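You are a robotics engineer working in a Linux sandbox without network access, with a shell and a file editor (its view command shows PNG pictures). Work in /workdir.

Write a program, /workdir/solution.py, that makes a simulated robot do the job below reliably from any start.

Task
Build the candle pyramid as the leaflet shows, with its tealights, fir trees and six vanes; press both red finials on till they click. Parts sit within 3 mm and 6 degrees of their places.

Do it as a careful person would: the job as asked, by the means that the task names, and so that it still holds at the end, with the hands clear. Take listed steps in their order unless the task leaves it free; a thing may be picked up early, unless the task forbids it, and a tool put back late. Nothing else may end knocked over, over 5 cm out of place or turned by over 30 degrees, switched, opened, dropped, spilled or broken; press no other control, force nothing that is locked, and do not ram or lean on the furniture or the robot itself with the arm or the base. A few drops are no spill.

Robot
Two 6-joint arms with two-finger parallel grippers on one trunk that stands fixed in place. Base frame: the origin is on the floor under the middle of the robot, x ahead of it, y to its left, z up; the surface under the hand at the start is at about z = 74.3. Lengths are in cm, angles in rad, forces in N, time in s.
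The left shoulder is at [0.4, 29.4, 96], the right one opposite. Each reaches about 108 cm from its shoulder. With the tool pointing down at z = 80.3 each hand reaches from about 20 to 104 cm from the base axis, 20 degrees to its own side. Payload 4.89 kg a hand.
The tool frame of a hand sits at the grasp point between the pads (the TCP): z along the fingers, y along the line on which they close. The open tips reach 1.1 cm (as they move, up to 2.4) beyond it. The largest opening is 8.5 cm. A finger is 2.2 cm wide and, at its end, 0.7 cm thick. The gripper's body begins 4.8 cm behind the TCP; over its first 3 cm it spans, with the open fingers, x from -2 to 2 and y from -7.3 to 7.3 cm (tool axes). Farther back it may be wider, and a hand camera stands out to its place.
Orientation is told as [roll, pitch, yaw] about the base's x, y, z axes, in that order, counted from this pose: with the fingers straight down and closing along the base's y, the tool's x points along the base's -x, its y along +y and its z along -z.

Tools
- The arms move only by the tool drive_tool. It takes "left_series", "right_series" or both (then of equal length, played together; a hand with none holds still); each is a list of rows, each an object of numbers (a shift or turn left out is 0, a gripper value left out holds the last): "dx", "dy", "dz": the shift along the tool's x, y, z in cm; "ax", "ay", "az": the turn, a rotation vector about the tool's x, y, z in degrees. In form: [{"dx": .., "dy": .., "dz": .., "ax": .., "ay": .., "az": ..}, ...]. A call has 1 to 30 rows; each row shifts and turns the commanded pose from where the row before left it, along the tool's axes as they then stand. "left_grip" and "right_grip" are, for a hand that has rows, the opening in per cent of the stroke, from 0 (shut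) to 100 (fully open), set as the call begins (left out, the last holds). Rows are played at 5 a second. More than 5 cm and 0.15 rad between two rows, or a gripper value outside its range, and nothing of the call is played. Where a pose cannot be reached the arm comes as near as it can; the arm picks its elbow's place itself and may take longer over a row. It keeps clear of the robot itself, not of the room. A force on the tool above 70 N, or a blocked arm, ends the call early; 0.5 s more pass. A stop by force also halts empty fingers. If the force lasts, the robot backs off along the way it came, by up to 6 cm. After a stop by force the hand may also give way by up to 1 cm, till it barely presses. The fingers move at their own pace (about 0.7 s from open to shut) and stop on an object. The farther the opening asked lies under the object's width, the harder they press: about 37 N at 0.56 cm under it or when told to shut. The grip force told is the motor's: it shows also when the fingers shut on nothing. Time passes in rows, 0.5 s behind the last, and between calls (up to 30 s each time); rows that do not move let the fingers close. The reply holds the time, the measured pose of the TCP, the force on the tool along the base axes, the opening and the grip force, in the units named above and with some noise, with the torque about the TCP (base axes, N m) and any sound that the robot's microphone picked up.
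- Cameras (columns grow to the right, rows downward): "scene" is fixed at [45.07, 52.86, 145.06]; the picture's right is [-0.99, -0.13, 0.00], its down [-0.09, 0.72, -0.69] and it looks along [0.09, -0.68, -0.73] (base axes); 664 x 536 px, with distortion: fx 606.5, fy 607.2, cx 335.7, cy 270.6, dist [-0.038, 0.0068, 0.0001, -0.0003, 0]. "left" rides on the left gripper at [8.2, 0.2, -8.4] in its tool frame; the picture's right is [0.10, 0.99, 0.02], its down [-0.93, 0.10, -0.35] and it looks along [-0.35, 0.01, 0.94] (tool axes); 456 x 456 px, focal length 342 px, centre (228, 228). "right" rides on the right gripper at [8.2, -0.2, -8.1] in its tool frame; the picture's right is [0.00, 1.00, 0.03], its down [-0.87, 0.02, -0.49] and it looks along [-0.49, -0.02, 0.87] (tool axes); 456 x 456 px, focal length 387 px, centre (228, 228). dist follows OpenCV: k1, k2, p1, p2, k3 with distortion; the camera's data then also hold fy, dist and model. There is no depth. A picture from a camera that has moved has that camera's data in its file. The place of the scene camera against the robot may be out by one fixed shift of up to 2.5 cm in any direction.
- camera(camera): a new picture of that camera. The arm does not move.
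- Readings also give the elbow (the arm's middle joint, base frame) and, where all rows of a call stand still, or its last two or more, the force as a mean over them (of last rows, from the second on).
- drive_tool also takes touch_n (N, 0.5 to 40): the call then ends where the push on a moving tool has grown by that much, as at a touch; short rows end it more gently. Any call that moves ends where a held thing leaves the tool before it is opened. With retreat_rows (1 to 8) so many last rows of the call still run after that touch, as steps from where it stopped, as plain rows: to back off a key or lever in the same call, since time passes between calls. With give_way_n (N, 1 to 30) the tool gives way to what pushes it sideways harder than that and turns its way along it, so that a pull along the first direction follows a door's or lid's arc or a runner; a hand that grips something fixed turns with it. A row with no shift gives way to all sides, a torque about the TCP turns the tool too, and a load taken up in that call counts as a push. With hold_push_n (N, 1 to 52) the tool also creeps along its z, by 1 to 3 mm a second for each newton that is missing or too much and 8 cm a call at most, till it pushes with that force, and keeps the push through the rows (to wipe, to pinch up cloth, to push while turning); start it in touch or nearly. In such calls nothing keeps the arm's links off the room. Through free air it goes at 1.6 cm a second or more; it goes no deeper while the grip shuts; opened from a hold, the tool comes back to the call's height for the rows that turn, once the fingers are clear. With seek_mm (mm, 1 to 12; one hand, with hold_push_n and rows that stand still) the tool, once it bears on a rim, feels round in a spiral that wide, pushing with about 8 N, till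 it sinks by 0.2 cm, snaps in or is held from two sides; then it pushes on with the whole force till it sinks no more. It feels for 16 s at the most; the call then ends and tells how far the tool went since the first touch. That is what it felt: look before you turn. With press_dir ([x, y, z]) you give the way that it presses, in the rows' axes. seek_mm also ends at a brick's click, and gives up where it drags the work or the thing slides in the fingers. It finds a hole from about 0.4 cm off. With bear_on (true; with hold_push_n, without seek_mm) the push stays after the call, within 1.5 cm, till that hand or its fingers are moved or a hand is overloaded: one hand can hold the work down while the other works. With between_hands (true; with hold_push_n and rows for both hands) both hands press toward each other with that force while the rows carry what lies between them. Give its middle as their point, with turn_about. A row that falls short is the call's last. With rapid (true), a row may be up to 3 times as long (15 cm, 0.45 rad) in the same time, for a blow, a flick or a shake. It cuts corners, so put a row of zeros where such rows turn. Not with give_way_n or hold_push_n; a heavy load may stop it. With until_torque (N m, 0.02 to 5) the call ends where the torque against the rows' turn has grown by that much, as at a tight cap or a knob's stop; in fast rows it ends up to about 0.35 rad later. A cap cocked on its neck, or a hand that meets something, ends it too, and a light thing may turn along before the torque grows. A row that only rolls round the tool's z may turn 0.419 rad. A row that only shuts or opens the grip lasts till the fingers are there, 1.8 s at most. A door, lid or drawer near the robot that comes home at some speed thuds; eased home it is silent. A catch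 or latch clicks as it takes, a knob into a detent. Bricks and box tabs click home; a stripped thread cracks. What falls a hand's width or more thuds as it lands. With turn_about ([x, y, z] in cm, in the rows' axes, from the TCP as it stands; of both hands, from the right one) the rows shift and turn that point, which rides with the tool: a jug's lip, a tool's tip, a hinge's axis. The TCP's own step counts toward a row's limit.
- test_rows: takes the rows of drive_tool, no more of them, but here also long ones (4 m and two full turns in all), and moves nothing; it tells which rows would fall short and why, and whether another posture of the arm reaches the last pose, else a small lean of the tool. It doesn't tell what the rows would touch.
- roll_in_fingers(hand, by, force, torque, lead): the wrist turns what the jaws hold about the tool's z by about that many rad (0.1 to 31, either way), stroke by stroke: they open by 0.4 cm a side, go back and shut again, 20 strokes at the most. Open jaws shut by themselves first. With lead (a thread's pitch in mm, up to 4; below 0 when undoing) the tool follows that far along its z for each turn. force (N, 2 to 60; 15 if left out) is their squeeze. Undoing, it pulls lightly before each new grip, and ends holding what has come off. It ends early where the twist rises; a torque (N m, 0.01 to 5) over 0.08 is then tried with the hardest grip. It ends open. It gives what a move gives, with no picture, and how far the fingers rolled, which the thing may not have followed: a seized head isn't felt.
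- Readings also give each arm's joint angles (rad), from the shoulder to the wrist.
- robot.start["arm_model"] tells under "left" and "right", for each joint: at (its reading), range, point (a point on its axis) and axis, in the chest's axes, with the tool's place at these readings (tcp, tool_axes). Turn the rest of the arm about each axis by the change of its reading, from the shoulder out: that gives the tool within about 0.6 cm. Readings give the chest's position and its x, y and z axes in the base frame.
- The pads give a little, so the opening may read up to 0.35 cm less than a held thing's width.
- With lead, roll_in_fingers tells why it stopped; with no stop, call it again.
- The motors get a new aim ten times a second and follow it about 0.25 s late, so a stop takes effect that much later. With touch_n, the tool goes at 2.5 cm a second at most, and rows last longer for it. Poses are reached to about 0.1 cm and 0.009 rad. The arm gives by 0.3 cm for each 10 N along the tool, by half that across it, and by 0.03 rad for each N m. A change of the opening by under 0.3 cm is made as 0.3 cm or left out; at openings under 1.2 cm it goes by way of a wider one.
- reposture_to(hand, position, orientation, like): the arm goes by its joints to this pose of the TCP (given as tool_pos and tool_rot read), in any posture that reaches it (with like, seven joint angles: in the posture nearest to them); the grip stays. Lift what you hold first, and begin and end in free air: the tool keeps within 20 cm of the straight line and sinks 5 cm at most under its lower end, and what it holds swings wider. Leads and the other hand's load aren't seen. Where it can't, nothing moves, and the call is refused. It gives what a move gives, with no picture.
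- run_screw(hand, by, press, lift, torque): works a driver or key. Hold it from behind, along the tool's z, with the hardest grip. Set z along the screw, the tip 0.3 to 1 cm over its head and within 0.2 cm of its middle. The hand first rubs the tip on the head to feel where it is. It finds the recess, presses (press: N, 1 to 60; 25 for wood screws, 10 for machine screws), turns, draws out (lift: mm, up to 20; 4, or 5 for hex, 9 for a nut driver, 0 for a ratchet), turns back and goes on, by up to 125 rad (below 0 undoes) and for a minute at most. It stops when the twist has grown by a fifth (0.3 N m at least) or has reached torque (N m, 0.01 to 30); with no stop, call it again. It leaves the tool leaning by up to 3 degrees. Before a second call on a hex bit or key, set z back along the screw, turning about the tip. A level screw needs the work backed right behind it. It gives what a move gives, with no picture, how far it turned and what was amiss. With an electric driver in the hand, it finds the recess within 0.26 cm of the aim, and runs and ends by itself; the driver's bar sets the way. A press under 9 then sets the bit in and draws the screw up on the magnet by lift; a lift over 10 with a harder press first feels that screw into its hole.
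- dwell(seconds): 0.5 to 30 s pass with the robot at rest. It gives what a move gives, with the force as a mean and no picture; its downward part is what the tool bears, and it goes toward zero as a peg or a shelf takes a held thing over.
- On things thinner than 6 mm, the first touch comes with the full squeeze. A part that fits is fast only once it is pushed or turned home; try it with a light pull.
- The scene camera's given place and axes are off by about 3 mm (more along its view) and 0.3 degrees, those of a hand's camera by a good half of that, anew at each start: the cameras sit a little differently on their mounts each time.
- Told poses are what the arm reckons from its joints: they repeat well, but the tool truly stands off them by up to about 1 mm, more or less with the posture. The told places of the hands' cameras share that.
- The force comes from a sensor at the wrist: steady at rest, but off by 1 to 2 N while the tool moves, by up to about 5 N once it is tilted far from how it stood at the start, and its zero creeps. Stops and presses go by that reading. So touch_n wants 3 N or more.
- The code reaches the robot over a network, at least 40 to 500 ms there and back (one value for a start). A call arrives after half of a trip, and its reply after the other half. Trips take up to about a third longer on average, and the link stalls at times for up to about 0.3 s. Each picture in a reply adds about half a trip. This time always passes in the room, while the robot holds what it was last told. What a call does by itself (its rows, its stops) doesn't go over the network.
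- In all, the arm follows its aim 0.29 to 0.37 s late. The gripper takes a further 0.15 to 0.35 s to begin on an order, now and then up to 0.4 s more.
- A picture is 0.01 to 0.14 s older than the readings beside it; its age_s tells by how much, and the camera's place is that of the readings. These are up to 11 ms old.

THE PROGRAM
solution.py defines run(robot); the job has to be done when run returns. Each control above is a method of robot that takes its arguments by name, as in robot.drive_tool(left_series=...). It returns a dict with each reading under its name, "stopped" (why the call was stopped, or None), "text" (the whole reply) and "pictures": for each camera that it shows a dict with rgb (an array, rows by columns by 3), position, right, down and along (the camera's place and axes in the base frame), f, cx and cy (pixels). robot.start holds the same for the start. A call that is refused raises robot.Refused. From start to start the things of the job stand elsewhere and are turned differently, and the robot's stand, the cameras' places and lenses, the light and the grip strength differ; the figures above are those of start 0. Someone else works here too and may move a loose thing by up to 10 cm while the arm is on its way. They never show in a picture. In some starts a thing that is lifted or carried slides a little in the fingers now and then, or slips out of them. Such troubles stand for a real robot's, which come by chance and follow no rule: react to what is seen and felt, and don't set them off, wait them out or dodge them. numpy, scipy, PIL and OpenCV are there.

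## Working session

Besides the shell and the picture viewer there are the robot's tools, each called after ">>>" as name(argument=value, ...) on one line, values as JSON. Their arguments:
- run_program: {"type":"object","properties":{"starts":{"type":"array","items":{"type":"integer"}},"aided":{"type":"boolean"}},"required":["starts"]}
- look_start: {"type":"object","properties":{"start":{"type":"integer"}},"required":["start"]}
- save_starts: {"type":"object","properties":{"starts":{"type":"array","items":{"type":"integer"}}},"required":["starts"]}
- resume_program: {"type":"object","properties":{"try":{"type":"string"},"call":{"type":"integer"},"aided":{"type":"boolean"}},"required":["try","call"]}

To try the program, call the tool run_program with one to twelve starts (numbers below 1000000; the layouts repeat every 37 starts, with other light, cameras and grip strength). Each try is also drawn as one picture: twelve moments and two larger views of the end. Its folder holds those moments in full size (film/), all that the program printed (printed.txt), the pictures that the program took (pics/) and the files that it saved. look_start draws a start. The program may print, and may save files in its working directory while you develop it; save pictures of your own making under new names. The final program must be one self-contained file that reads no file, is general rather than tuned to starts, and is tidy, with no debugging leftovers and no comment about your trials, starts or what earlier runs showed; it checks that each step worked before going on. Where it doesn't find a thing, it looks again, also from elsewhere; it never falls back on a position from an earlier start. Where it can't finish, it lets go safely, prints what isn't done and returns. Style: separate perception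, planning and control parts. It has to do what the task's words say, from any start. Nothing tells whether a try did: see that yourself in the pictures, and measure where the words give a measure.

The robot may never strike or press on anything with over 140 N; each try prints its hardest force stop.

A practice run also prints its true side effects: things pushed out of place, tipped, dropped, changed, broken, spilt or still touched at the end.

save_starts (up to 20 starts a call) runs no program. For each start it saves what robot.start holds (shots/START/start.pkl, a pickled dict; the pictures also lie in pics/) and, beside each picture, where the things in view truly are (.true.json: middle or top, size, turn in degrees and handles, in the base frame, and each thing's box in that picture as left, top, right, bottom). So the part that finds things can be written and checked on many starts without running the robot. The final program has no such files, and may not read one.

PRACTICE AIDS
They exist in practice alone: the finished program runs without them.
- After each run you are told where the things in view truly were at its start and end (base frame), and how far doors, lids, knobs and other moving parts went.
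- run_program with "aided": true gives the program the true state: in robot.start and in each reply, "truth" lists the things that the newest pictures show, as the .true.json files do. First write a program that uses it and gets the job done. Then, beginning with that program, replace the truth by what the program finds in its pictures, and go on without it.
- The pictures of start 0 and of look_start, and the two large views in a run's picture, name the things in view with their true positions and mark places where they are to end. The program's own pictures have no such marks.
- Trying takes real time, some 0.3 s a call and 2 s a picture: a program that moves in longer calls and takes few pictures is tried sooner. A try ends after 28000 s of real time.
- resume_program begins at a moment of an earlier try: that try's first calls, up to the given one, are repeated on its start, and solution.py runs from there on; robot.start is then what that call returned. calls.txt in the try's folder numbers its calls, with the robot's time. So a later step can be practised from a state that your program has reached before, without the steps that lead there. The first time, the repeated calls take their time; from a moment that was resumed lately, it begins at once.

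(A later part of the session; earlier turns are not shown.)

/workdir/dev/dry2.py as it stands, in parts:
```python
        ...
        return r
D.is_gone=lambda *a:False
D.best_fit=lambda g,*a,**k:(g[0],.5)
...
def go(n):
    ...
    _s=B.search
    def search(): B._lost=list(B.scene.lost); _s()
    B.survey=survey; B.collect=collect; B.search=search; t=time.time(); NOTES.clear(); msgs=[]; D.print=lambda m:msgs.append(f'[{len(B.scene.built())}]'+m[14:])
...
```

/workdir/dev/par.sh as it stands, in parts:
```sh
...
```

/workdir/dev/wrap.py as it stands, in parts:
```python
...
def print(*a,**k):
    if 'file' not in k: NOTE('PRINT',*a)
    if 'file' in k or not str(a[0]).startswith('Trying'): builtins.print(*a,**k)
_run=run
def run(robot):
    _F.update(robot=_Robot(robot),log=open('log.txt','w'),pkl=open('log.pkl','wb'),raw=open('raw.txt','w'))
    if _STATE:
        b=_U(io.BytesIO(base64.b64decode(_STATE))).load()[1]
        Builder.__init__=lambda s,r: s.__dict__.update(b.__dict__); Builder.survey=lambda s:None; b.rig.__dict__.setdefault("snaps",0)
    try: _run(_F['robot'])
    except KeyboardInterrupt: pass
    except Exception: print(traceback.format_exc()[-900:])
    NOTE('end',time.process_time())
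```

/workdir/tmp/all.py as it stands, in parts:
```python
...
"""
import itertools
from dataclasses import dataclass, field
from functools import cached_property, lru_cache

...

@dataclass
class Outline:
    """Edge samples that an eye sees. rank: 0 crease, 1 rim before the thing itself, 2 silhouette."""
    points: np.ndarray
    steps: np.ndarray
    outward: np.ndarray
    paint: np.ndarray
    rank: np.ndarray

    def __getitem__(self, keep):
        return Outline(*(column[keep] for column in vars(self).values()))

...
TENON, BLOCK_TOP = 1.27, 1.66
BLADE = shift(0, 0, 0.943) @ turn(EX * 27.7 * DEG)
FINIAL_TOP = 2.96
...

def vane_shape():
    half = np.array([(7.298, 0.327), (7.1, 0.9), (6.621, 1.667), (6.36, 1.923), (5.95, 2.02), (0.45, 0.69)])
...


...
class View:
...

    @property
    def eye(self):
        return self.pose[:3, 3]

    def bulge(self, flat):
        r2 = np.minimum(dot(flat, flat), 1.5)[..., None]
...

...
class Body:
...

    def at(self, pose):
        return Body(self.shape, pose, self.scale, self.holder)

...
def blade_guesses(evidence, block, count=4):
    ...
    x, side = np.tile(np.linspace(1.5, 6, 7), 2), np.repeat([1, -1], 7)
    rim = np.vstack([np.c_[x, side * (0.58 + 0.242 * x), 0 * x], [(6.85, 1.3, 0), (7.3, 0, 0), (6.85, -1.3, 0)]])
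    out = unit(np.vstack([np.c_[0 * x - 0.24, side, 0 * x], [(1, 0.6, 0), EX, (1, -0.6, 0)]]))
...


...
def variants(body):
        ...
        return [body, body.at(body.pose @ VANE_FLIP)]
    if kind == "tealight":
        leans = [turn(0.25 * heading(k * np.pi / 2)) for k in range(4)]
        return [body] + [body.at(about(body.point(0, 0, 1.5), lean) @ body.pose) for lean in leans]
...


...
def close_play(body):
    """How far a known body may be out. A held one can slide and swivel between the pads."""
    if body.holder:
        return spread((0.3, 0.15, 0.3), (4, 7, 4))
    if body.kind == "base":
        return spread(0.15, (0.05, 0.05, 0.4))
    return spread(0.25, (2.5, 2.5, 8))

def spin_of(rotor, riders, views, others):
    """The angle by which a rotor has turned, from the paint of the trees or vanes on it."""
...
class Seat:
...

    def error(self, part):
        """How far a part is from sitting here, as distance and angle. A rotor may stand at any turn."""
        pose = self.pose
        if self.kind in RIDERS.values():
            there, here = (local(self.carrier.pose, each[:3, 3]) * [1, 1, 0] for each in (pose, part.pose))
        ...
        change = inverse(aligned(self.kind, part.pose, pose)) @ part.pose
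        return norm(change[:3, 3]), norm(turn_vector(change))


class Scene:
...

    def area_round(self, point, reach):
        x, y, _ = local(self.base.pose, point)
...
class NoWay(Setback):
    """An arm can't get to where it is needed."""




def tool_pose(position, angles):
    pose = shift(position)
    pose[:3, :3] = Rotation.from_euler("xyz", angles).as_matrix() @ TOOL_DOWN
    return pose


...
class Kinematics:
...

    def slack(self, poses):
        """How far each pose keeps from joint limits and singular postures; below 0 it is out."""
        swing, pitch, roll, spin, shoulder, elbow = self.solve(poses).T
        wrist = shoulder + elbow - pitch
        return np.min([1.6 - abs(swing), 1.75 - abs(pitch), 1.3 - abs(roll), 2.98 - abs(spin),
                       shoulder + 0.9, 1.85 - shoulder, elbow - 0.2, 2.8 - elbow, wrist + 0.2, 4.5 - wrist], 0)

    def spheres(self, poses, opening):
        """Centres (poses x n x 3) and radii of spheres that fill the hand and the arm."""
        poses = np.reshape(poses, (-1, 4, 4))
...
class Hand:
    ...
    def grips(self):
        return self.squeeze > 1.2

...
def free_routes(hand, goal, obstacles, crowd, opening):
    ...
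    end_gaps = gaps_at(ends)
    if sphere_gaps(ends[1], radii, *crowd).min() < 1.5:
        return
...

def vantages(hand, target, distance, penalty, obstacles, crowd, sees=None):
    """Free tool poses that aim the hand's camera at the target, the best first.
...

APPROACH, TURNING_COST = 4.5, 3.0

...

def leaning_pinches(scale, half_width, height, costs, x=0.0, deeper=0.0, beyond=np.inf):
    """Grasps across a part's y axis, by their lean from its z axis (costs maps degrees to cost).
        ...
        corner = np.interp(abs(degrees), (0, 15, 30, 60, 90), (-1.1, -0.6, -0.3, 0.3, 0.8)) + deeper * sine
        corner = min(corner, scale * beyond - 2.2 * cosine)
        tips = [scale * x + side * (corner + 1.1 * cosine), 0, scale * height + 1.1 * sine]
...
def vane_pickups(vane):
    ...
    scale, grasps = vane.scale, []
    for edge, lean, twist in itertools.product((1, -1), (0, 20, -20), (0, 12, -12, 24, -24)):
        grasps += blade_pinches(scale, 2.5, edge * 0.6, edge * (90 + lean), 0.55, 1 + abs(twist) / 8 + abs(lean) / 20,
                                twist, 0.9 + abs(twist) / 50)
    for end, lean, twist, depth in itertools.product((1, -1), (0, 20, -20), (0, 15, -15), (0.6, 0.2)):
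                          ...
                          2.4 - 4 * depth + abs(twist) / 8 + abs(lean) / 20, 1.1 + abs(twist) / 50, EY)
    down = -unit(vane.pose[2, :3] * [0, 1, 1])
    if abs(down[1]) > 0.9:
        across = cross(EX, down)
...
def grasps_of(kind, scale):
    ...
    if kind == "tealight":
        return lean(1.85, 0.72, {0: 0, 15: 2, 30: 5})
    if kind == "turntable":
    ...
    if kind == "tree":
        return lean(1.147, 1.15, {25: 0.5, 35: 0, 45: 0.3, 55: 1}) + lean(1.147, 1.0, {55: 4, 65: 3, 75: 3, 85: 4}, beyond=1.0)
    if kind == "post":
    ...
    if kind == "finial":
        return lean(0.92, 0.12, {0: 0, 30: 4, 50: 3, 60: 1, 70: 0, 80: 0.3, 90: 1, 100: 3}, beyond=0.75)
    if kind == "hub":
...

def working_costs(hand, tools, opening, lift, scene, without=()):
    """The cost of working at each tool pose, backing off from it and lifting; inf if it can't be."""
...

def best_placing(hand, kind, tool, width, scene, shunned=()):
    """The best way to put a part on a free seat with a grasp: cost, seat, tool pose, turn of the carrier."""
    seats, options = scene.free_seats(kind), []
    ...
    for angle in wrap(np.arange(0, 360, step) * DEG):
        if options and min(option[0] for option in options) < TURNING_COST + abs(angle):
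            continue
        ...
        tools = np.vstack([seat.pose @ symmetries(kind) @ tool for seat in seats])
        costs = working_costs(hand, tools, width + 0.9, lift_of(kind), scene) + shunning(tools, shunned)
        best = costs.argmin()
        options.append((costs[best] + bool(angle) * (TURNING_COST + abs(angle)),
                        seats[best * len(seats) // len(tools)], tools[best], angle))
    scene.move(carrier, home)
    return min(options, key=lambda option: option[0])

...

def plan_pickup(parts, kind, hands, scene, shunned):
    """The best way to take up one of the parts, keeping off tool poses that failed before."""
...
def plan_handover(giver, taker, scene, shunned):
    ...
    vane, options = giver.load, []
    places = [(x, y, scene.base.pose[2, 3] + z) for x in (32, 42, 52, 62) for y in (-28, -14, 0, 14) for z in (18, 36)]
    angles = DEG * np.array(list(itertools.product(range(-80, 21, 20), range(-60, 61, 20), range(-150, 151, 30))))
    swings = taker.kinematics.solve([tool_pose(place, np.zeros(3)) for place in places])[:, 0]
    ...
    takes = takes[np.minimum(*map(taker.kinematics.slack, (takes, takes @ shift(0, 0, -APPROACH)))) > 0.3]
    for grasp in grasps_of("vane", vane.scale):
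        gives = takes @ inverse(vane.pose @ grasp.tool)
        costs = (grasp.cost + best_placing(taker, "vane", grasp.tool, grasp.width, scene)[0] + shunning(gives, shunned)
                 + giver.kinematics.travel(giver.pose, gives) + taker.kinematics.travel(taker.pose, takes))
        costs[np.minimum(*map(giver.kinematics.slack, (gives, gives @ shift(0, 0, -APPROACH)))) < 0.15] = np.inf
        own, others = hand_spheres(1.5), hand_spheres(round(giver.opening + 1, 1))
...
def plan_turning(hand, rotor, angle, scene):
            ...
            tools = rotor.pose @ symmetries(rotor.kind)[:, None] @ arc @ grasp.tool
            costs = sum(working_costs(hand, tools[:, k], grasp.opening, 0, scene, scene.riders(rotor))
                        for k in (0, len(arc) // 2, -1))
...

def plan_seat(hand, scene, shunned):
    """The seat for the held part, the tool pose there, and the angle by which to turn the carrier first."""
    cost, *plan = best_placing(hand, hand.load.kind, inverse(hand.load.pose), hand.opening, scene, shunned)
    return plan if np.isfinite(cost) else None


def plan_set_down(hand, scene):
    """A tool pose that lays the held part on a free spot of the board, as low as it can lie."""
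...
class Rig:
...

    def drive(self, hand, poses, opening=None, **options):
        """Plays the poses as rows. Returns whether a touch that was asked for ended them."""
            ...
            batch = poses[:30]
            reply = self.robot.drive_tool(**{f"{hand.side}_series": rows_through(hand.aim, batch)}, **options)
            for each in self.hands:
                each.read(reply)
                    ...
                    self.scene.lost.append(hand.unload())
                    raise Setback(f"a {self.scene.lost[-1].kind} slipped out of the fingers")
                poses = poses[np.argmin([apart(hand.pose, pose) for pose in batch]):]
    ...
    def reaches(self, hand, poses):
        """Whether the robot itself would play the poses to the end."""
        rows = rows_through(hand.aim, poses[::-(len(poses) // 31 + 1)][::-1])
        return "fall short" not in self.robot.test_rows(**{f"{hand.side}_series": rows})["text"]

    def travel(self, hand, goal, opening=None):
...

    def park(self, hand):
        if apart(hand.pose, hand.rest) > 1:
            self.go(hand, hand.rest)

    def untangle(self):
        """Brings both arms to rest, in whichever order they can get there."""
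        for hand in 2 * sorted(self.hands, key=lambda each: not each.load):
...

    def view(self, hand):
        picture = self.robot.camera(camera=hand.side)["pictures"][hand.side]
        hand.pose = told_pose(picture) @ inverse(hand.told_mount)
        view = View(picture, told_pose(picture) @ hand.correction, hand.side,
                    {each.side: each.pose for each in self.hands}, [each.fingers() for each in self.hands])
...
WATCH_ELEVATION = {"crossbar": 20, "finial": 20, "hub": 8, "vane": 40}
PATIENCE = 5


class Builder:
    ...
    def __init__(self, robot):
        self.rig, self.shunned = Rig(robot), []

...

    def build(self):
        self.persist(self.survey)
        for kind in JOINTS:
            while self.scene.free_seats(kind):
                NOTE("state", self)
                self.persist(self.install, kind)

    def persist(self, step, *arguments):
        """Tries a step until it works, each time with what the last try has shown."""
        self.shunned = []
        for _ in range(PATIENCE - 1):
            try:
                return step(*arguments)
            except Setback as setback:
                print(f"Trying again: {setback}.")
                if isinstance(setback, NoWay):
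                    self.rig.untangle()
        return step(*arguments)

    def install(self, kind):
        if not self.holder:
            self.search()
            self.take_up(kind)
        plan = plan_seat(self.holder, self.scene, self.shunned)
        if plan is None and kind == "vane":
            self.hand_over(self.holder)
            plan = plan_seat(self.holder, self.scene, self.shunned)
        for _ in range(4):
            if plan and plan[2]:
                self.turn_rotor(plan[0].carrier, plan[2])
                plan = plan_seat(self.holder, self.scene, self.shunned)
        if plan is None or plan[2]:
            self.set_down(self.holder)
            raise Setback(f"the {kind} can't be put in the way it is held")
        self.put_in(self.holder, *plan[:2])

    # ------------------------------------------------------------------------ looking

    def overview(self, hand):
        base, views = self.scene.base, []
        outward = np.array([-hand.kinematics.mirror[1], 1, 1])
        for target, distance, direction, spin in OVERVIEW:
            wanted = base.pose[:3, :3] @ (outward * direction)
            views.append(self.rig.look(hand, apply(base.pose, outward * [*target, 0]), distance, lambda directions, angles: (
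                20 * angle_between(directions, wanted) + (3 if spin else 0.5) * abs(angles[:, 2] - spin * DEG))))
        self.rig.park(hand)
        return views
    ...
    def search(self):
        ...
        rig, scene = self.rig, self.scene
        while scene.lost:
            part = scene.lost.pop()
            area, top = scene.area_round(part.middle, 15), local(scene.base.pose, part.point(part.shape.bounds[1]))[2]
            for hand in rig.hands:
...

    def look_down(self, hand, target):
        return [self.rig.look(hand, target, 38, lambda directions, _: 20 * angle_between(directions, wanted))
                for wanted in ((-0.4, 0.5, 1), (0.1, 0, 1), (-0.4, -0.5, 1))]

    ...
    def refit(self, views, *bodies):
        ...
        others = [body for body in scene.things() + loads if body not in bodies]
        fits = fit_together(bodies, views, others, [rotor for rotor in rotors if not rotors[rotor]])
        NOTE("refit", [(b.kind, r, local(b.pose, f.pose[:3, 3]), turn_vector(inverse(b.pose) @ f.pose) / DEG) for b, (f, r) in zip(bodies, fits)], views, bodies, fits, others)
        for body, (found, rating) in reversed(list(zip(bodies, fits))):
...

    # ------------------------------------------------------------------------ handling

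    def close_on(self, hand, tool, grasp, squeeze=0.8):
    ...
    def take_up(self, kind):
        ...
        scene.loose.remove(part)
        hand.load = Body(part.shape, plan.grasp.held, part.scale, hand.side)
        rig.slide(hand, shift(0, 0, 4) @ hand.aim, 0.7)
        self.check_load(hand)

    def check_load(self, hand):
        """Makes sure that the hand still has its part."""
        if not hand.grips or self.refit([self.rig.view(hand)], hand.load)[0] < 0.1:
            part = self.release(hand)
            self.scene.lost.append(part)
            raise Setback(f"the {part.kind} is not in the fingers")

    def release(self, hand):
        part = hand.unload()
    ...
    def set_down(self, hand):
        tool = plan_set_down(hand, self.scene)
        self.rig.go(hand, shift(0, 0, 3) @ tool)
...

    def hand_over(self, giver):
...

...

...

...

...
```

```bash
cd /workdir/dev && python - <<'E'
import json,glob,numpy as np
for f in ('017_start2','017_start3','013_start1'):
    A=[json.load(open(p)).get('age_s') for p in glob.glob(f'/workdir/runs/{f}/pics/*.json')]; A=[a for a in A if a]; print(f,np.percentile(A,[0,50,100]))
E
cat > e.py <<'E'
from ed import *
# ---- settle before pictures
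sub('00','import itertools\n','import itertools\nimport time\n')
sub('70','''    def view(self, hand):
''','''    def view(self, hand):
        """A picture by the hand's camera, taken once the arm has settled."""
        time.sleep(0.45)
''')
# ---- self clearance
sub('50','''        wrist = shoulder + elbow - pitch
        return np.min([1.6 - abs(swing), 1.75 - abs(pitch), 1.3 - abs(roll), 2.98 - abs(spin),
                       shoulder + 0.9, 1.85 - shoulder, elbow - 0.2, 2.8 - elbow, wrist + 0.2, 4.5 - wrist], 0)''',
'''        wrist = shoulder + elbow - pitch
        axis = (carried(np.reshape(poses, (-1, 4, 4)), -np.outer((0, 12, 27), EZ)) - self.root) * self.mirror
        shoulder_room = norm(axis + 14.5 * heading(swing + np.pi / 2)[:, None]).min(1)
        return np.min([1.6 - abs(swing), 1.75 - abs(pitch), 1.3 - abs(roll), 2.98 - abs(spin), shoulder + 0.9,
                       1.85 - shoulder, elbow - 0.2, 2.8 - elbow, wrist + 0.2, 4.5 - wrist, shoulder_room / 22 - 1], 0)''')
E
python e.py; cat > t2.py <<'E'
from t3 import *
sc,H=setup(2); e=entry('017_start2',1381756); P=e[2][-1].tools['right']; k=H[1].kinematics
for d in (0,2.25,3.4,4.5):
    Q=P@shift(0,0,-d); c,r=k.spheres(Q,1.3); n=len(r)-15
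    G=norm(c[0,:n+2,None]-c[0,None,n+4:])-r[:n+2,None]-r[n+4:]; i,j=np.unravel_index(G.argmin(),G.shape)
    print(k.slack(Q),G.min(0).round(1),hand_spheres(1.3)[min(i,n-1)],j)
E
OMP_NUM_THREADS=1 python t2.py
```

```text
017_start2 [0.019 0.036 0.1  ]
017_start3 [0.017  0.0345 0.094 ]
013_start1 [0.023 0.038 0.106]
[-0.18] [ 3.9  7.4 12.4 18.1 24.1 28.  25.6 16.6  9.3  4.9  2.4] [ 8.2  0.  -9.9  2.3] 10
[-0.24] [ 3.9  7.4 12.4 18.1 24.2 28.  23.6 14.3  6.6  2.6  0.5] [ 8.2  0.  -9.9  2.3] 10
[-0.27] [ 3.9  7.4 12.4 18.1 24.2 28.  22.7 13.3  5.4  1.5 -0.3] [ 8.2  0.  -9.9  2.3] 10
[-0.29] [ 3.9  7.4 12.4 18.1 24.2 28.  22.  12.4  4.3  0.6 -1. ] [ 8.2  0.  -9.9  2.3] 10
```

```bash
cd /workdir/dev && cat > e.py <<'E'
from ed import *
redef('50','    def slack(','''    def slack(self, poses):
        """How far each pose keeps from joint limits, singular postures and the shoulder; below 0 it is out."""
        swing, pitch, roll, spin, shoulder, elbow = self.solve(poses).T
        wrist = shoulder + elbow - pitch
        hand = carried(np.reshape(poses, (-1, 4, 4)), np.array([(0, 0, 0), (7, 0, -10), (0, 0, -12), (0, 0, -25)]))
        room = norm((hand - self.root) * self.mirror + 14.5 * heading(swing + np.pi / 2)[:, None]).min(1)
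        return np.min([1.6 - abs(swing), 1.75 - abs(pitch), 1.3 - abs(roll), 2.98 - abs(spin), shoulder + 0.9,
                       1.85 - shoulder, elbow - 0.2, 2.8 - elbow, wrist + 0.2, 4.5 - wrist, (room - 13) / 10], 0)
''')
sub('55',"    if sphere_gaps(ends[1], radii, *crowd).min() < 1.5:","    if (sphere_gaps(ends[1], radii, *crowd) < np.where(radii > 3, 2.5, 1.5)).any():")
# ---- grasps
sub('60','''def leaning_pinches(scale, half_width, height, costs, x=0.0, deeper=0.0, beyond=np.inf):''','''def with_narrow(grasps):
    """The grasps, and each of them again with the fingers hardly wider than the part."""
    return grasps + [replace(grasp, cost=grasp.cost + 5, gap=0.5) for grasp in grasps]


def leaning_pinches(scale, half_width, height, costs, x=0.0, deeper=0.0, beyond=np.inf):''')
sub('00','dataclass, field','dataclass, field, replace')
sub('60','''    down = -unit(vane.pose[2, :3] * [0, 1, 1])
''','''    for face, x, lean, twist, depth in itertools.product((1, -1), (2.9, 3.8), (0, 20, -20), (0, 12, -12), (0.6, 0.3)):
        blade = shift(scale * apply(BLADE, x * EX)) @ turn(EX * (BLADE_PITCH + twist * DEG)) @ turn(EY * lean * DEG)
        grasps += pinches(apply(blade, [-1.1, 0, -face * (depth + abs(twist) / 45)]), blade[:3, 1], -face * blade[:3, 2],
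                          2 * scale * blade_half_width(x), 5 + x - 3 * depth + abs(twist) / 8 + abs(lean) / 20)
    down = -unit(vane.pose[2, :3] * [0, 1, 1])
''')
sub('20','''BLADE = shift(0, 0, 0.943) @ turn(EX * 27.7 * DEG)''','''BLADE_PITCH = 27.7 * DEG
BLADE = shift(0, 0, 0.943) @ turn(EX * BLADE_PITCH)''')
sub('20','''def vane_shape():''','''def blade_half_width(x):
    return 0.58 + 0.242 * x


def vane_shape():''')
sub('40','side * (0.58 + 0.242 * x)','side * blade_half_width(x)')
sub('60','''        return lean(1.85, 0.72, {0: 0, 15: 2, 30: 5})''','''        return with_narrow(lean(1.85, 0.72, {0: 0, 15: 2, 30: 5}))''')
sub('60','''        return lean(1.147, 1.15, {25: 0.5, 35: 0, 45: 0.3, 55: 1}) + lean(1.147, 1.0, {55: 4, 65: 3, 75: 3, 85: 4}, beyond=1.0)''',
'''        return (lean(1.147, 1.15, {25: 0.5, 35: 0, 45: 0.3, 55: 1})
                + with_narrow(lean(1.147, 1.0, {55: 4, 65: 3, 75: 3, 90: 4, 105: 5}, beyond=0.95)))''')
sub('60','''        return lean(0.92, 0.12, {0: 0, 30: 4, 50: 3, 60: 1, 70: 0, 80: 0.3, 90: 1, 100: 3}, beyond=0.75)''',
'''        return with_narrow(lean(0.92, 0.12, {0: 0, 30: 4, 50: 3, 60: 1, 70: 0, 80: 0.3, 90: 1, 105: 3}, beyond=0.75)
                           + lean(0.81, 1.3, {75: 9, 90: 8, 105: 9}, beyond=0.6))''')
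sub('60','''        corner = min(corner, scale * beyond - 2.2 * cosine)''','''        corner = min(corner, scale * beyond - 2.2 * max(cosine, 0))''')
redef('60','def working_costs(','''def working_costs(hand, tools, width, gap, lift, scene, without=()):
    """The cost of working at each tool pose, backing off from it and lifting; inf if it can't be.

    The fingers stand at the width there, and wider by the gap.
    """
    kinematics = hand.kinematics
    stages = np.array([tools, tools @ shift(0, 0, -1.5), tools @ shift(0, 0, -APPROACH), shift(0, 0, lift) @ tools, tools])
    slack = kinematics.slack(stages).reshape(len(stages), -1).min(0)
    costs, reached = np.full(len(tools), np.inf), slack > 0.06
    if reached.any():
        opened, radii = kinematics.spheres(stages[:3, reached], width + gap)
        centres = np.vstack([opened, kinematics.spheres(stages[3:, reached], width)[0]])
        room, floor = (clearances(bodies, centres, radii, 1.0).reshape(len(stages), reached.sum(), -1).min((0, 2))
                       for bodies in (scene.things(*without), scene.furniture()))
        _, pitch, roll, spin, _, _ = kinematics.solve(tools[reached]).T
        posture = 0.3 * spin ** 2 + roll ** 2 + 2 * np.maximum(pitch, 0) + 15 * np.maximum(0.35 - slack[reached], 0)
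        elbow_room = sphere_gaps(centres[:reached.sum(), radii > 3], radii[radii > 3], *hand.neighbour).min(1)
        costs[reached] = np.where((np.minimum(room, floor) > 0.03) & (elbow_room > 6), posture + 8 * (1 - room) ** 3, np.inf)
    return costs
''')
sub('60','working_costs(hand, tools, width + 0.9, lift_of(kind), scene)','working_costs(hand, tools, width, 0.9, lift_of(kind), scene)')
sub('60','working_costs(hand, tools[:, k], grasp.opening, 0,','working_costs(hand, tools[:, k], grasp.width, grasp.gap, 0,')
sub('60','APPROACH, TURNING_COST = 4.5, 3.0','APPROACH, TURNING_COST, REGRIP_COST = 4.5, 3.0, 16.0')
redef('60','def plan_pickup(','''def pickups(part, hands, grasps, scene, shunned=()):
    """For each hand and grasp the best way to close on the part, where there is one."""
    for hand, grasp in itertools.product(hands, grasps):
        tools = part.pose @ symmetries(part.kind) @ grasp.tool
        tools = tools[tools[:, 2, 2] < (-0.5 if part.kind == "vane" else 0.1)]
        if len(tools):
            costs = grasp.cost + working_costs(hand, tools, grasp.width, grasp.gap, 4, scene, [part])
            costs += shunning(tools, shunned) + 0.04 * abs(tools[:, 1, 3] - hand.rest[1, 3])
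            costs += (0 if part.kind == "vane" else 6) * abs(tools[:, 2, 1])
            if np.isfinite(costs.min()):
                yield Pickup(costs.min(), part, hand, grasp, tools[costs.argmin()])


def plan_pickup(parts, kind, hands, scene, shunned=()):
    """The best way to take up one of the parts, keeping off tool poses that failed before.

    A grasp that can't put the part in will do for moving it to where a better one is possible.
    """
    @lru_cache(maxsize=None)
    def afterwards(hand, grasp):
        return 0 if kind == "vane" else min(best_placing(hand, kind, grasp.tool, grasp.width, scene)[0], REGRIP_COST)

    best = None
    options = [option for part in parts for option in
               pickups(part, hands, vane_pickups(part) if kind == "vane" else grasps_of(kind, part.scale), scene, shunned)]
    for option in sorted(options, key=lambda each: each.cost):
        if best and option.cost >= best.cost:
            break
        option.cost += afterwards(option.hand, option.grasp)
        best = min(best or option, option, key=lambda each: each.cost)
    if not best:
        raise Setback(f"no way to take up a {kind}" if parts else f"a {kind} is not to be found")
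    return best


def plan_pressing(finial, hands, scene):
    """A grasp from above with which a finial that stands on its peg can be pressed home."""
    grasps = leaning_pinches(finial.scale, 0.92, 0.5, {0: 0, 20: 1, 40: 3})
    best = min(pickups(finial, hands, grasps, scene), key=lambda option: option.cost, default=None)
    if not best:
        raise Setback("no way to press a finial")
    return best
''')
sub('60','''    places = [(x, y, scene.base.pose[2, 3] + z) for x in (32, 42, 52, 62) for y in (-28, -14, 0, 14) for z in (18, 36)]
''','''    ground = scene.base.pose[2, 3]
    places = list(itertools.product(range(32, 73, 10), range(-28, 29, 14), (ground + 12, ground + 22, ground + 36)))
''')
sub('60','''    for grasp in grasps_of("vane", vane.scale):
        gives = takes @ inverse(vane.pose @ grasp.tool)
        costs = (grasp.cost + best_placing(taker, "vane", grasp.tool, grasp.width, scene)[0] + shunning(gives, shunned)
                 + giver.kinematics.travel(giver.pose, gives) + taker.kinematics.travel(taker.pose, takes))
''','''    taking = taker.kinematics.travel(taker.pose, takes) + scene.fall_cost(takes[:, :3, 3] + 5 * takes[:, :3, 2])
    for grasp in grasps_of("vane", vane.scale):
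        gives = takes @ inverse(vane.pose @ grasp.tool)
        costs = (grasp.cost + best_placing(taker, "vane", grasp.tool, grasp.width, scene)[0] + shunning(gives, shunned)
                 + giver.kinematics.travel(giver.pose, gives) + taking)
''')
sub('45','''    def area_round(''','''    def fall_cost(self, points):
        """How bad it would be to drop a part from each point: least from low over the bare board."""
        x, y, z = local(self.base.pose, points).T
        return 0.08 * z + np.clip(MAT[2] + 6 - y, 0, 10) + 2 * (np.hypot(x, y) < 14)

    def area_round(''')
redef('65','def plan_set_down(','''def resting_turns(part):
    """Turns of the tool in which its part would stay put on a flat ground, each with a cost."""
    turns = np.array([tool_pose(np.zeros(3), (0, pitch, 0)) for pitch in np.arange(-60, 61) * DEG])
    if part.kind == "vane":
        return [(turns[20:-20][np.ptp(carried(turns[20:-20], part.corners)[..., 2], axis=1).argmin()], 0)]
    tilts = angle_between((turns @ part.pose)[:, :3, 2], EZ)
    rests = [0, 93 * DEG] if part.kind in ("tree", "post", "finial") else [0]
    return [(turns[abs(tilts - rest).argmin()], 30 * abs(tilts - rest).min() + 3 * rest) for rest in rests]


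def plan_set_down(hand, hands, scene):
    """A tool pose that lays the held part on a free spot of the board, where it is easy to take up again."""
    part, base = hand.load, scene.base
    spots = base.point(np.array(list(itertools.product(range(-34, 35, 2), range(-19, 8, 2), [MAT_Z]))))
    room = clearances(scene.things(), spots + 0.5 * EZ, 0.0, part.shape.radius + 3)
    spots = spots[np.argsort(0.02 * norm(spots - hand.pose[:3, 3]) - room)[:12]]
    tools, costs = [], []
    for (level, cost), yaw in itertools.product(resting_turns(part), range(0, 360, 30)):
        tool = turn(EZ * yaw * DEG) @ level
        foot = np.r_[apply(tool, part.middle)[:2], apply(tool, part.corners)[:, 2].min()]
        tools += [shift(spot - foot) @ tool for spot in spots]
        costs += [cost] * len(spots)
    tools = np.array(tools)
    costs += working_costs(hand, tools, hand.opening, 0.9, 3, scene)
    costs += 10 * (1 - clearances(scene.things(), carried(tools, part.point(part.shape.skin[::9, :3])), 0.0, 1.0).min(1))
    if not np.isfinite(costs.min()):
        raise Setback(f"no place to set the {part.kind} down")
    tools = tools[np.argsort(costs)][:(costs < costs.min() + 3).sum()]
    if part.kind == "vane" or not scene.free_seats(part.kind):
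        return tools[0]
    outcomes = [Body(part.shape, tool @ part.pose, part.scale) for tool in tools[::len(tools) // 16 + 1]]
    return plan_pickup(outcomes, part.kind, hands, scene).part.pose @ inverse(part.pose)
''')
sub('30','''    def at(self, pose):''','''    @property
    def corners(self):
        return self.point(np.vstack(self.shape.hulls))

    def at(self, pose):''')
sub('70','''    def park(self, hand):
        if apart(hand.pose, hand.rest) > 1:
            self.go(hand, hand.rest)
''','''    def park(self, hand):
        """Takes the arm out of the way; a loaded one stays over the table if it can."""
        waiting = tool_pose(self.scene.base.point(-36 * hand.kinematics.mirror[1], -14, 14), np.zeros(3))
        if not (hand.load and self.travel(hand, waiting)) and apart(hand.pose, hand.rest) > 1:
            self.go(hand, hand.rest)
''')
sub('80','plan_set_down(hand, self.scene)','plan_set_down(hand, self.rig.hands, self.scene)')
E
python e.py; sed -i 's/^D.is_gone=/D.time=type("T",(),{"sleep":staticmethod(lambda s:None)})\nD.is_gone=/' dry2.py;  ./par.sh dry2.py 0 5 8 14 17 24 30 1 | cut -c1-300
```

```text
0 built 20 sim 877 cpu 93 turns 1 {}
5 built 20 sim 872 cpu 96 turns 1 {}
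8 built 19 sim 846 cpu 94 turns 1 {'[17]no free way for the right arm.': 1, '[19]no way to take up a vane.': 4, 'STOP no way to take up a vane': 1}
14 built 20 sim 891 cpu 106 turns 2 {}
24 built 7 sim 294 cpu 51 turns 0 {"[7]the tree can't be put in the way it is held.": 1, '[7]no way to take up a tree.': 3, 'STOP no way to take up a tree': 1}
17 built 20 sim 953 cpu 79 turns 5 {}
30 built 20 sim 920 cpu 99 turns 2 {}
1 built 20 sim 879 cpu 93 turns 2 {}
```

```bash
cd /workdir/dev && cat > e.py <<'E'
from ed import *
sub('60','''    for edge, lean, twist in itertools.product((1, -1), (0, 20, -20), (0, 12, -12, 24, -24)):
        grasps += blade_pinches(scale, 2.5, edge * 0.6, edge * (90 + lean), 0.55, 1 + abs(twist) / 8 + abs(lean) / 20,
                                twist, 0.9 + abs(twist) / 50)''','''    for edge, lean, twist, depth in itertools.product((1, -1), (0, 20, -20), (0, 12, -12, 24, -24), (0.55, 0.1)):
        grasps += blade_pinches(scale, 2.5, edge * 0.6, edge * (90 + lean), depth,
                                4.3 - 6 * depth + abs(twist) / 8 + abs(lean) / 20, twist, 0.9 + abs(twist) / 50)''')
sub('./dry2.py','''    def search(): B._lost=list(B.scene.lost); _s()''','''    def search(): B._lost=[p.at(shift(0,0,.5)@p.pose) for p in B.scene.lost]; _s()''')
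E
python e.py; ./par.sh t3.py 0 1 2 3 4 5 8 12 14 17 24 25 30;  ./par.sh dry2.py 8 24 | cut -c1-300
```

```text
0 stuck [] ['vane:14']
1 stuck [] []
3 stuck [] []
2 stuck [] []
4 stuck [] ['vane:12']
5 stuck [] ['finial:13', 'finial:18']
8 stuck [] []
12 stuck [] ['finial:13']
17 stuck [] ['finial:12']
14 stuck [] ['finial:15']
24 stuck [] ['tree:21', 'finial:13']
25 stuck [] ['finial:13', 'finial:17']
30 stuck [] ['vane:12']
8 built 20 sim 908 cpu 93 turns 1 {'[17]no free way for the right arm.': 1}
24 built 20 sim 955 cpu 105 turns 2 {"[7]the tree can't be put in the way it is held.": 1}
```

```bash
cd /workdir/dev && cat > e.py <<'E'
from ed import *
sub('55',"        return self.squeeze > 1.2","        return self.squeeze > 1.2 and self.opening > 0.13")
sub('42','''def spin_of(''','''def slid(body):
    """A held part as it is believed to be, and as it may have slid or swivelled between the pads."""
    turns = [*np.eye(3) * 13 * DEG, EY * 28 * DEG]
    changes = [about(2 * EZ, turn(sign * vector)) for vector in turns for sign in (1, -1)]
    changes += [shift(length * axis) for axis in (EX, EZ) for length in (0.5, -0.5)]
    return variants(body) + [body.at(change @ body.pose) for change in changes]


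def spin_of(''')
sub('40','''    if kind == "tealight":
        leans''','''    if body.holder:
        return [body]
    if kind == "tealight":
        leans''')
sub('45','''    def error(self, part):
        """How far a part is from sitting here, as distance and angle. A rotor may stand at any turn."""
        pose = self.pose
''','''    def perches(self):
        """The part as it would sit here, and as it might be stuck on the way."""
        turns = range(0, 180, 12) if self.kind == "crossbar" else [0]
        heights = [0, self.depth / 2, self.depth] + [-3.4] * (self.kind == "crossbar")
        return [self.part.at(self.pose @ shift(0, 0, height) @ turn(EZ * angle * DEG)) for height in heights for angle in turns]

    @property
    def is_met(self):
        """Whether its part sits as it should. A rotor may stand at any turn, and a vane has play in its slot."""
        pose, part = self.pose, self.part
''')
sub('45','''        return norm(change[:3, 3]), norm(turn_vector(change))
''','''        NOTE("placed", self.kind, change[:3, 3], turn_vector(change) / DEG)
        play = 1.5 if self.kind == "vane" else 1.0
        return norm(change[:3, 3]) < 0.3 * play and norm(turn_vector(change)) < 6 * DEG * play
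''')
sub('70','''            reply = self.robot.drive_tool(**{f"{hand.side}_series": rows_through(hand.aim, batch)}, **options)
''','''            reply = self.ask(self.robot.drive_tool, hand, batch, **options)
''')
sub('70','''        rows = rows_through(hand.aim, poses[::-(len(poses) // 31 + 1)][::-1])
        return "fall short" not in self.robot.test_rows(**{f"{hand.side}_series": rows})["text"]
''','''        return "fall short" not in self.ask(self.robot.test_rows, hand, poses[::-(len(poses) // 30 + 1)][::-1])["text"]
''')
sub('70','''    def drive(self''','''    def ask(self, control, hand, poses, **options):
        try:
            return control(**{f"{hand.side}_series": rows_through(hand.aim, poses)}, **options)
        except self.robot.Refused as refusal:
            raise NoWay(f"the {hand.side} arm refused ({refusal})") from refusal

    def drive(self''')
sub('80','''PATIENCE = 5
''','''NUDGES = 0.1 * np.array([0 * EX, 0 * EX, EX, -EX, EY, -EY])
PATIENCE = 9
''')
sub('80','self.rig, self.shunned = Rig(robot), []','self.rig, self.shunned, self.tries_with_grip = Rig(robot), [], 0')
redef('80','    def build(','''    def build(self):
        self.persist(self.survey)
        for _ in range(3):
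            for kind in JOINTS:
                while self.scene.free_seats(kind):
                    NOTE("state", self)
                    self.persist(self.install, kind)
                if kind == "finial":
                    self.persist(self.secure_finials)
            self.persist(self.audit)
            if not self.undone():
                return
        raise Setback("the pyramid does not pass its last check")

    def undone(self):
        built = [part.kind for part in self.scene.built()] if self.scene else []
        jobs = [f"{count - built.count(kind)} x {kind}" for kind, count in COUNTS.items() if built.count(kind) < count]
        return jobs + ["the click of a finial"] * (self.rig.snaps < built.count("finial"))

    def stand_down(self):
        """Lays down what is held and takes the hands clear."""
        if self.holder:
            self.set_down(self.holder)
        self.rig.untangle()
''')
redef('80','    def install(','''    def install(self, kind):
        if self.holder and self.tries_with_grip >= 2:
            self.set_down(self.holder)
        if not self.holder:
            self.search()
            self.take_up(kind)
        plan = plan_seat(self.holder, self.scene, self.shunned)
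        if plan is None and kind == "vane":
            self.hand_over(self.holder)
            plan = plan_seat(self.holder, self.scene, self.shunned)
        for _ in range(4):
            if plan and plan.turn:
                self.turn_rotor(plan.seat.carrier, plan.turn)
                plan = plan_seat(self.holder, self.scene, self.shunned)
        if plan is None or plan.turn:
            self.set_down(self.holder)
            raise Setback(f"the {kind} needs another grip")
        self.put_in(self.holder, plan.seat, plan.tool)
''')
sub('60','''def best_placing(hand, kind, tool, width, scene, shunned=()):
    """The best way to put a part on a free seat with a grasp: cost, seat, tool pose, turn of the carrier."""''','''@dataclass
class Placing:
    """A seat, the tool pose there, and the angle by which the seat's carrier has to be turned first."""
    cost: float
    seat: Seat
    tool: np.ndarray
    turn: float


def best_placing(hand, kind, tool, width, scene, shunned=()):
    """The best way to put a part on a free seat with a grasp."""''')
sub('60','min(option[0] for option in options) < TURNING','min(option.cost for option in options) < TURNING')
sub('60','''        options.append((costs[best] + bool(angle) * (TURNING_COST + abs(angle)),
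                        seats[best''','''        options.append(Placing(costs[best] + bool(angle) * (TURNING_COST + abs(angle)),
                               seats[best''')
sub('60','''    scene.move(carrier, home)
    return min(options, key=lambda option: option[0])''','''    scene.move(carrier, home)
    return min(options, key=lambda option: option.cost)''')
sub('60','grasp.width, scene)[0], REGRIP','grasp.width, scene).cost, REGRIP')
sub('60','grasp.width, scene)[0] + shunning','grasp.width, scene).cost + shunning')
redef('65','def plan_seat(','''def plan_seat(hand, scene, shunned):
    """The best placing for the part as it is held, or None."""
    placing = best_placing(hand, hand.load.kind, inverse(hand.load.pose), hand.opening, scene, shunned)
    return placing if np.isfinite(placing.cost) else None
''')
sub('80','''        while scene.lost:
            part = scene.lost.pop()
''','''        if len(scene.lost) > 2:
            self.find_pyramid()
        while scene.lost:
            part = scene.lost.pop()
            if part.kind not in self.missing():
                continue
''')
sub('80','''        fits = fit_together(bodies, views, others, [rotor for rotor in rotors if not rotors[rotor]])
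''','''        guesses = [best_fit(slid(body), views, scene.things(), close_play, close=True)[0]
                   if body.holder and len(views) > 1 else body for body in bodies]
        fits = fit_together(guesses, views, others, [rotor for rotor in rotors if not rotors[rotor]])
''')
sub('80','''    # ------------------------------------------------------------------------ handling
''','''    def is_seated(self, seat, views):
        """Whether the seat's part sits right. In doubt it looks closely; a part that doesn't is struck off."""
        rig, scene, part = self.rig, self.scene, seat.part
        if self.refit(views, part, seat.carrier)[0] > 0.15 and seat.is_met:
            return True
        hand = min(rig.hands, key=lambda each: norm(each.rest[:3, 3] - part.middle))
        top = seat.perches()[0].point(0, 0, 0.8 * part.shape.bounds[1][2])
        views = rig.look_round(hand, top[None], 30, scene.things(part), count=3)
        self.refit(views, seat.carrier)
        guesses = [guess for perch in seat.perches() for guess in variants(perch)] + [part]
        found, rating = best_fit(guesses, views, scene.things(part), lambda _: spread(0.4, 8), close=True)
        NOTE("inspected", part.kind, rating, apart(found.pose, part.pose), tilt_of(found.pose) / DEG, views, part, found, scene.things(part))
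        part.pose = found.pose
        if rating > 0.15 and seat.is_met:
            return True
        scene.empty(seat)
        (scene.loose if rating > 0.2 else scene.lost).append(part)
        return False

    def audit(self):
        """Looks the whole pyramid over from both sides."""
        rig, scene, views = self.rig, self.scene, []
        rig.untangle()
        for hand in rig.hands:
            for wanted in hand.kinematics.mirror * [(-0.9, 0.3, 0.45), (0.1, 0.9, 0.7)]:
                views.append(rig.look(hand, scene.base.point(0, 0, 10), 32, toward(wanted)))
            rig.park(hand)
        for seat in list(scene.seats):
            if seat.part and not self.is_seated(seat, views):
                print(f"A {seat.kind} has left its place.")

    # ------------------------------------------------------------------------ handling
''')
redef('80','    def look_down(','''    def look_down(self, hand, target):
        return [self.rig.look(hand, target, 38, toward(wanted)) for wanted in ((-0.4, 0.5, 1), (0.1, 0, 1), (-0.4, -0.5, 1))]
''')
redef('80','    def overview(','''    def overview(self, hand):
        board, outward = self.scene.base.pose, np.array([-hand.kinematics.mirror[1], 1, 1])
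        views = [self.rig.look(hand, apply(board, outward * [*target, 0]), distance,
                               toward(board[:3, :3] @ (outward * direction), spin * DEG, 3 if spin else 0.5))
                 for target, distance, direction, spin in OVERVIEW]
        self.rig.park(hand)
        return views
''')
sub('55','''def vantages(''','''def toward(direction, spin=0.0, weight=0.0):
    """A penalty for vantages that wants the camera in a direction from its target, and maybe a wrist spin."""
    return lambda directions, angles: 20 * angle_between(directions, direction) + weight * abs(angles[:, 2] - spin)


def vantages(''')
sub('80','''        hand.load = Body(part.shape, plan.grasp.held, part.scale, hand.side)
        rig.slide(hand, shift(0, 0, 4) @ hand.aim, 0.7)
''','''        hand.load, self.tries_with_grip = Body(part.shape, plan.grasp.held, part.scale, hand.side), 0
        rig.slide(hand, shift(0, 0, max(4, lift_of(kind))) @ hand.aim, 0.7)
''')
redef('80','    def check_load(','''    def check_load(self, hand):
        """Makes sure that the hand has its part, and sees how it lies in the fingers."""
        if not hand.grips:
            part = self.release(hand)
            self.scene.lost.append(part)
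            raise Setback(f"the {part.kind} is not in the fingers")
        self.refit([self.rig.view(hand)], hand.load)
''')
sub('80','''        self.rig.slide(hand, shift(0, 0, -0.5) @ tool, 0.15, 4)''','''        self.rig.slide(hand, shift(0, 0, -0.5) @ tool, 0.2, 4)''')
redef('80','    def hand_over(','''    def hand_over(self, giver):
        """Passes a vane to the other hand, which takes it by the end of its blade."""
        rig, taker, vane = self.rig, self.rig.partner(giver), giver.load
        self.tries_with_grip += 1
        rig.go(giver, plan_handover(giver, taker, self.scene, self.shunned)[0])
        views = [rig.view(giver)]
        views += rig.look_round(taker, apply(giver.pose, vane.point(np.array([[0, 0, 0.4], [6, 0, 1]]))), 20, [], views)
        if self.refit(views, vane)[0] < 0.15:
            raise Setback("the vane is not clearly seen")
        give, grasp = plan_handover(giver, taker, self.scene, self.shunned)
        self.shunned.append(give)
        rig.go(giver, give)
        if not rig.travel(taker, give @ vane.pose @ grasp.tool @ shift(0, 0, -APPROACH), grasp.opening):
            rig.untangle()
            rig.go(giver, give)
            rig.go(taker, give @ vane.pose @ grasp.tool @ shift(0, 0, -APPROACH), grasp.opening)
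        self.refit(views[1:] + [rig.view(giver), rig.view(taker)], vane)
        self.close_on(taker, giver.pose @ vane.pose @ grasp.tool, grasp)
        taker.load, self.tries_with_grip = Body(vane.shape, grasp.held, vane.scale, taker.side), 0
        self.release(giver)
        rig.back_off(giver)
        self.check_load(taker)
''')
redef('80','    def engage(','''    def engage(self, hand, mating):
        """Lines the nose up over the mouth by sight and feels it in."""
        rig, scene = self.rig, self.scene
        for nudge in NUDGES:
            rig.slide(hand, mating.tool(hand, mating.standoff, scene), 0.5, 4)
            held, target = self.refit(self.watch(hand, mating), hand.load, mating.target)
            if held < 0.15:
                self.check_load(hand)
            elif target < 0.15:
                raise LostSight(f"the place of the {hand.load.kind} is not seen")
            hover, nose = mating.tool(hand, mating.standoff, scene), hand.load.point(mating.nose)
            miss = norm(apply(hover, nose) - apply(hand.pose, nose))
            if held < 0.15 or miss > 1 or apart(hand.pose, hover) > 1.5:
                raise Setback(f"the {hand.load.kind} is not over its place")
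            if miss > 0.5:
                continue
            if (rig.centre(hand, shift(nudge) @ mating.tool(hand, 0.35, scene), nose)
                    and self.feel_in(hand, mating.axis, mating.height(hand) + mating.depth)):
                return
            rig.slide(hand, shift((mating.standoff - mating.height(hand)) * mating.axis) @ hand.aim)
        raise Setback(f"the {hand.load.kind} does not go in")
''')
redef('80','    def put_in(','''    def lower_in(self, hand, seat):
        rig, scene, snaps = self.rig, self.scene, self.rig.snaps
        for mating in plan_matings(hand, seat, scene):
            self.engage(hand, mating)
        if seat.kind == "crossbar":
            mating.slant = 0
            rig.slide(hand, mating.tool(hand, 0.5 - seat.depth, scene), 0.15, 8)
            self.feel_in(hand, mating.axis, mating.height(hand) + seat.depth)
        if seat.kind == "finial" and rig.snaps == snaps:
            rig.press(hand, -mating.axis)

    def put_in(self, hand, seat, tool):
        rig, scene, above = self.rig, self.scene, shift(0, 0, lift_of(seat.kind)) @ tool
        self.shunned.append(tool)
        rig.go(hand, above)
        self.tries_with_grip += 1
        try:
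            self.lower_in(hand, seat)
            part = self.release(hand)
        except Slipped:
            part = scene.lost.pop()
            rig.set_fingers(hand, hand.opening + 1.7)
        except Setback:
            rig.rise(hand, above[2, 3])
            raise
        scene.fill(seat, part)
        rig.back_off(hand)
        if not self.is_seated(seat, [rig.view(each) for each in rig.hands]):
            raise Setback(f"the {seat.kind} does not sit in its place")

    def secure_finials(self):
        """Presses the finials from above until each has been heard to click."""
        rig, finials = self.rig, self.scene.built("finial")
        for finial in sorted(finials, key=lambda part: -part.middle[2]):
            if rig.snaps < len(finials):
                plan = plan_pressing(finial, rig.hands, self.scene)
                rig.go(plan.hand, plan.tool @ shift(0, 0, -APPROACH), plan.grasp.opening)
                self.close_on(plan.hand, plan.tool, plan.grasp)
                rig.press(plan.hand, -EZ)
                rig.set_fingers(plan.hand, plan.grasp.opening)
                rig.back_off(plan.hand)
''')
sub('80','''        for _ in range(PATIENCE - 1):
            try:
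                return step(*arguments)
            except Setback as setback:
                print(f"Trying again: {setback}.")
                if isinstance(setback, NoWay):
                    self.rig.untangle()
        return step(*arguments)
''','''        trouble = None
        for _ in range(PATIENCE):
            try:
                if isinstance(trouble, NoWay):
                    self.rig.untangle()
                if isinstance(trouble, LostSight):
                    self.find_pyramid()
                return step(*arguments)
            except Setback as setback:
                print(f"Setback: {setback}.")
                trouble = setback
        raise trouble
''')
sub('50','''    """An arm can't get to where it is needed."""
''','''    """An arm can't get to where it is needed."""


class LostSight(Setback):
    """The pyramid is not seen where it was."""


class Slipped(Setback):
    """A part has left the fingers before they were opened."""
''')
sub('70','raise Setback(f"a {self.scene.lost[-1].kind} slipped','raise Slipped(f"a {self.scene.lost[-1].kind} slipped')
sub('80','raise Setback(f"the {part.kind} is not in the fingers")','raise Slipped(f"the {part.kind} is not in the fingers")')
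sub('80','self.tries_with_grip >= 2','self.tries_with_grip >= 3')
redef('80','def run(','''def run(robot):
    builder = Builder(robot)
    try:
        builder.build()
        print("The pyramid is built.")
    except Setback as setback:
        print(f"Stopped: {setback}. Not done: {', '.join(builder.undone()) or 'the last check'}.")
    try:
        builder.persist(builder.stand_down)
    except Setback as setback:
        print(f"The hands could not be cleared: {setback}.")
''')
sub('./wrap.py',"startswith('Trying')","startswith('Setback')")
sub('./dry2.py',"m[14:]","m[9:]")
E
python e.py; ./par.sh dry2.py 8 24 | cut -c1-300; cd ..; python dev/build.py
```

```text
8 built 20 sim 940 cpu 96 turns 1 {'[17]no free way for the right arm.': 1}
24 built 20 sim 983 cpu 104 turns 2 {'[7]the tree needs another grip.': 1}
```

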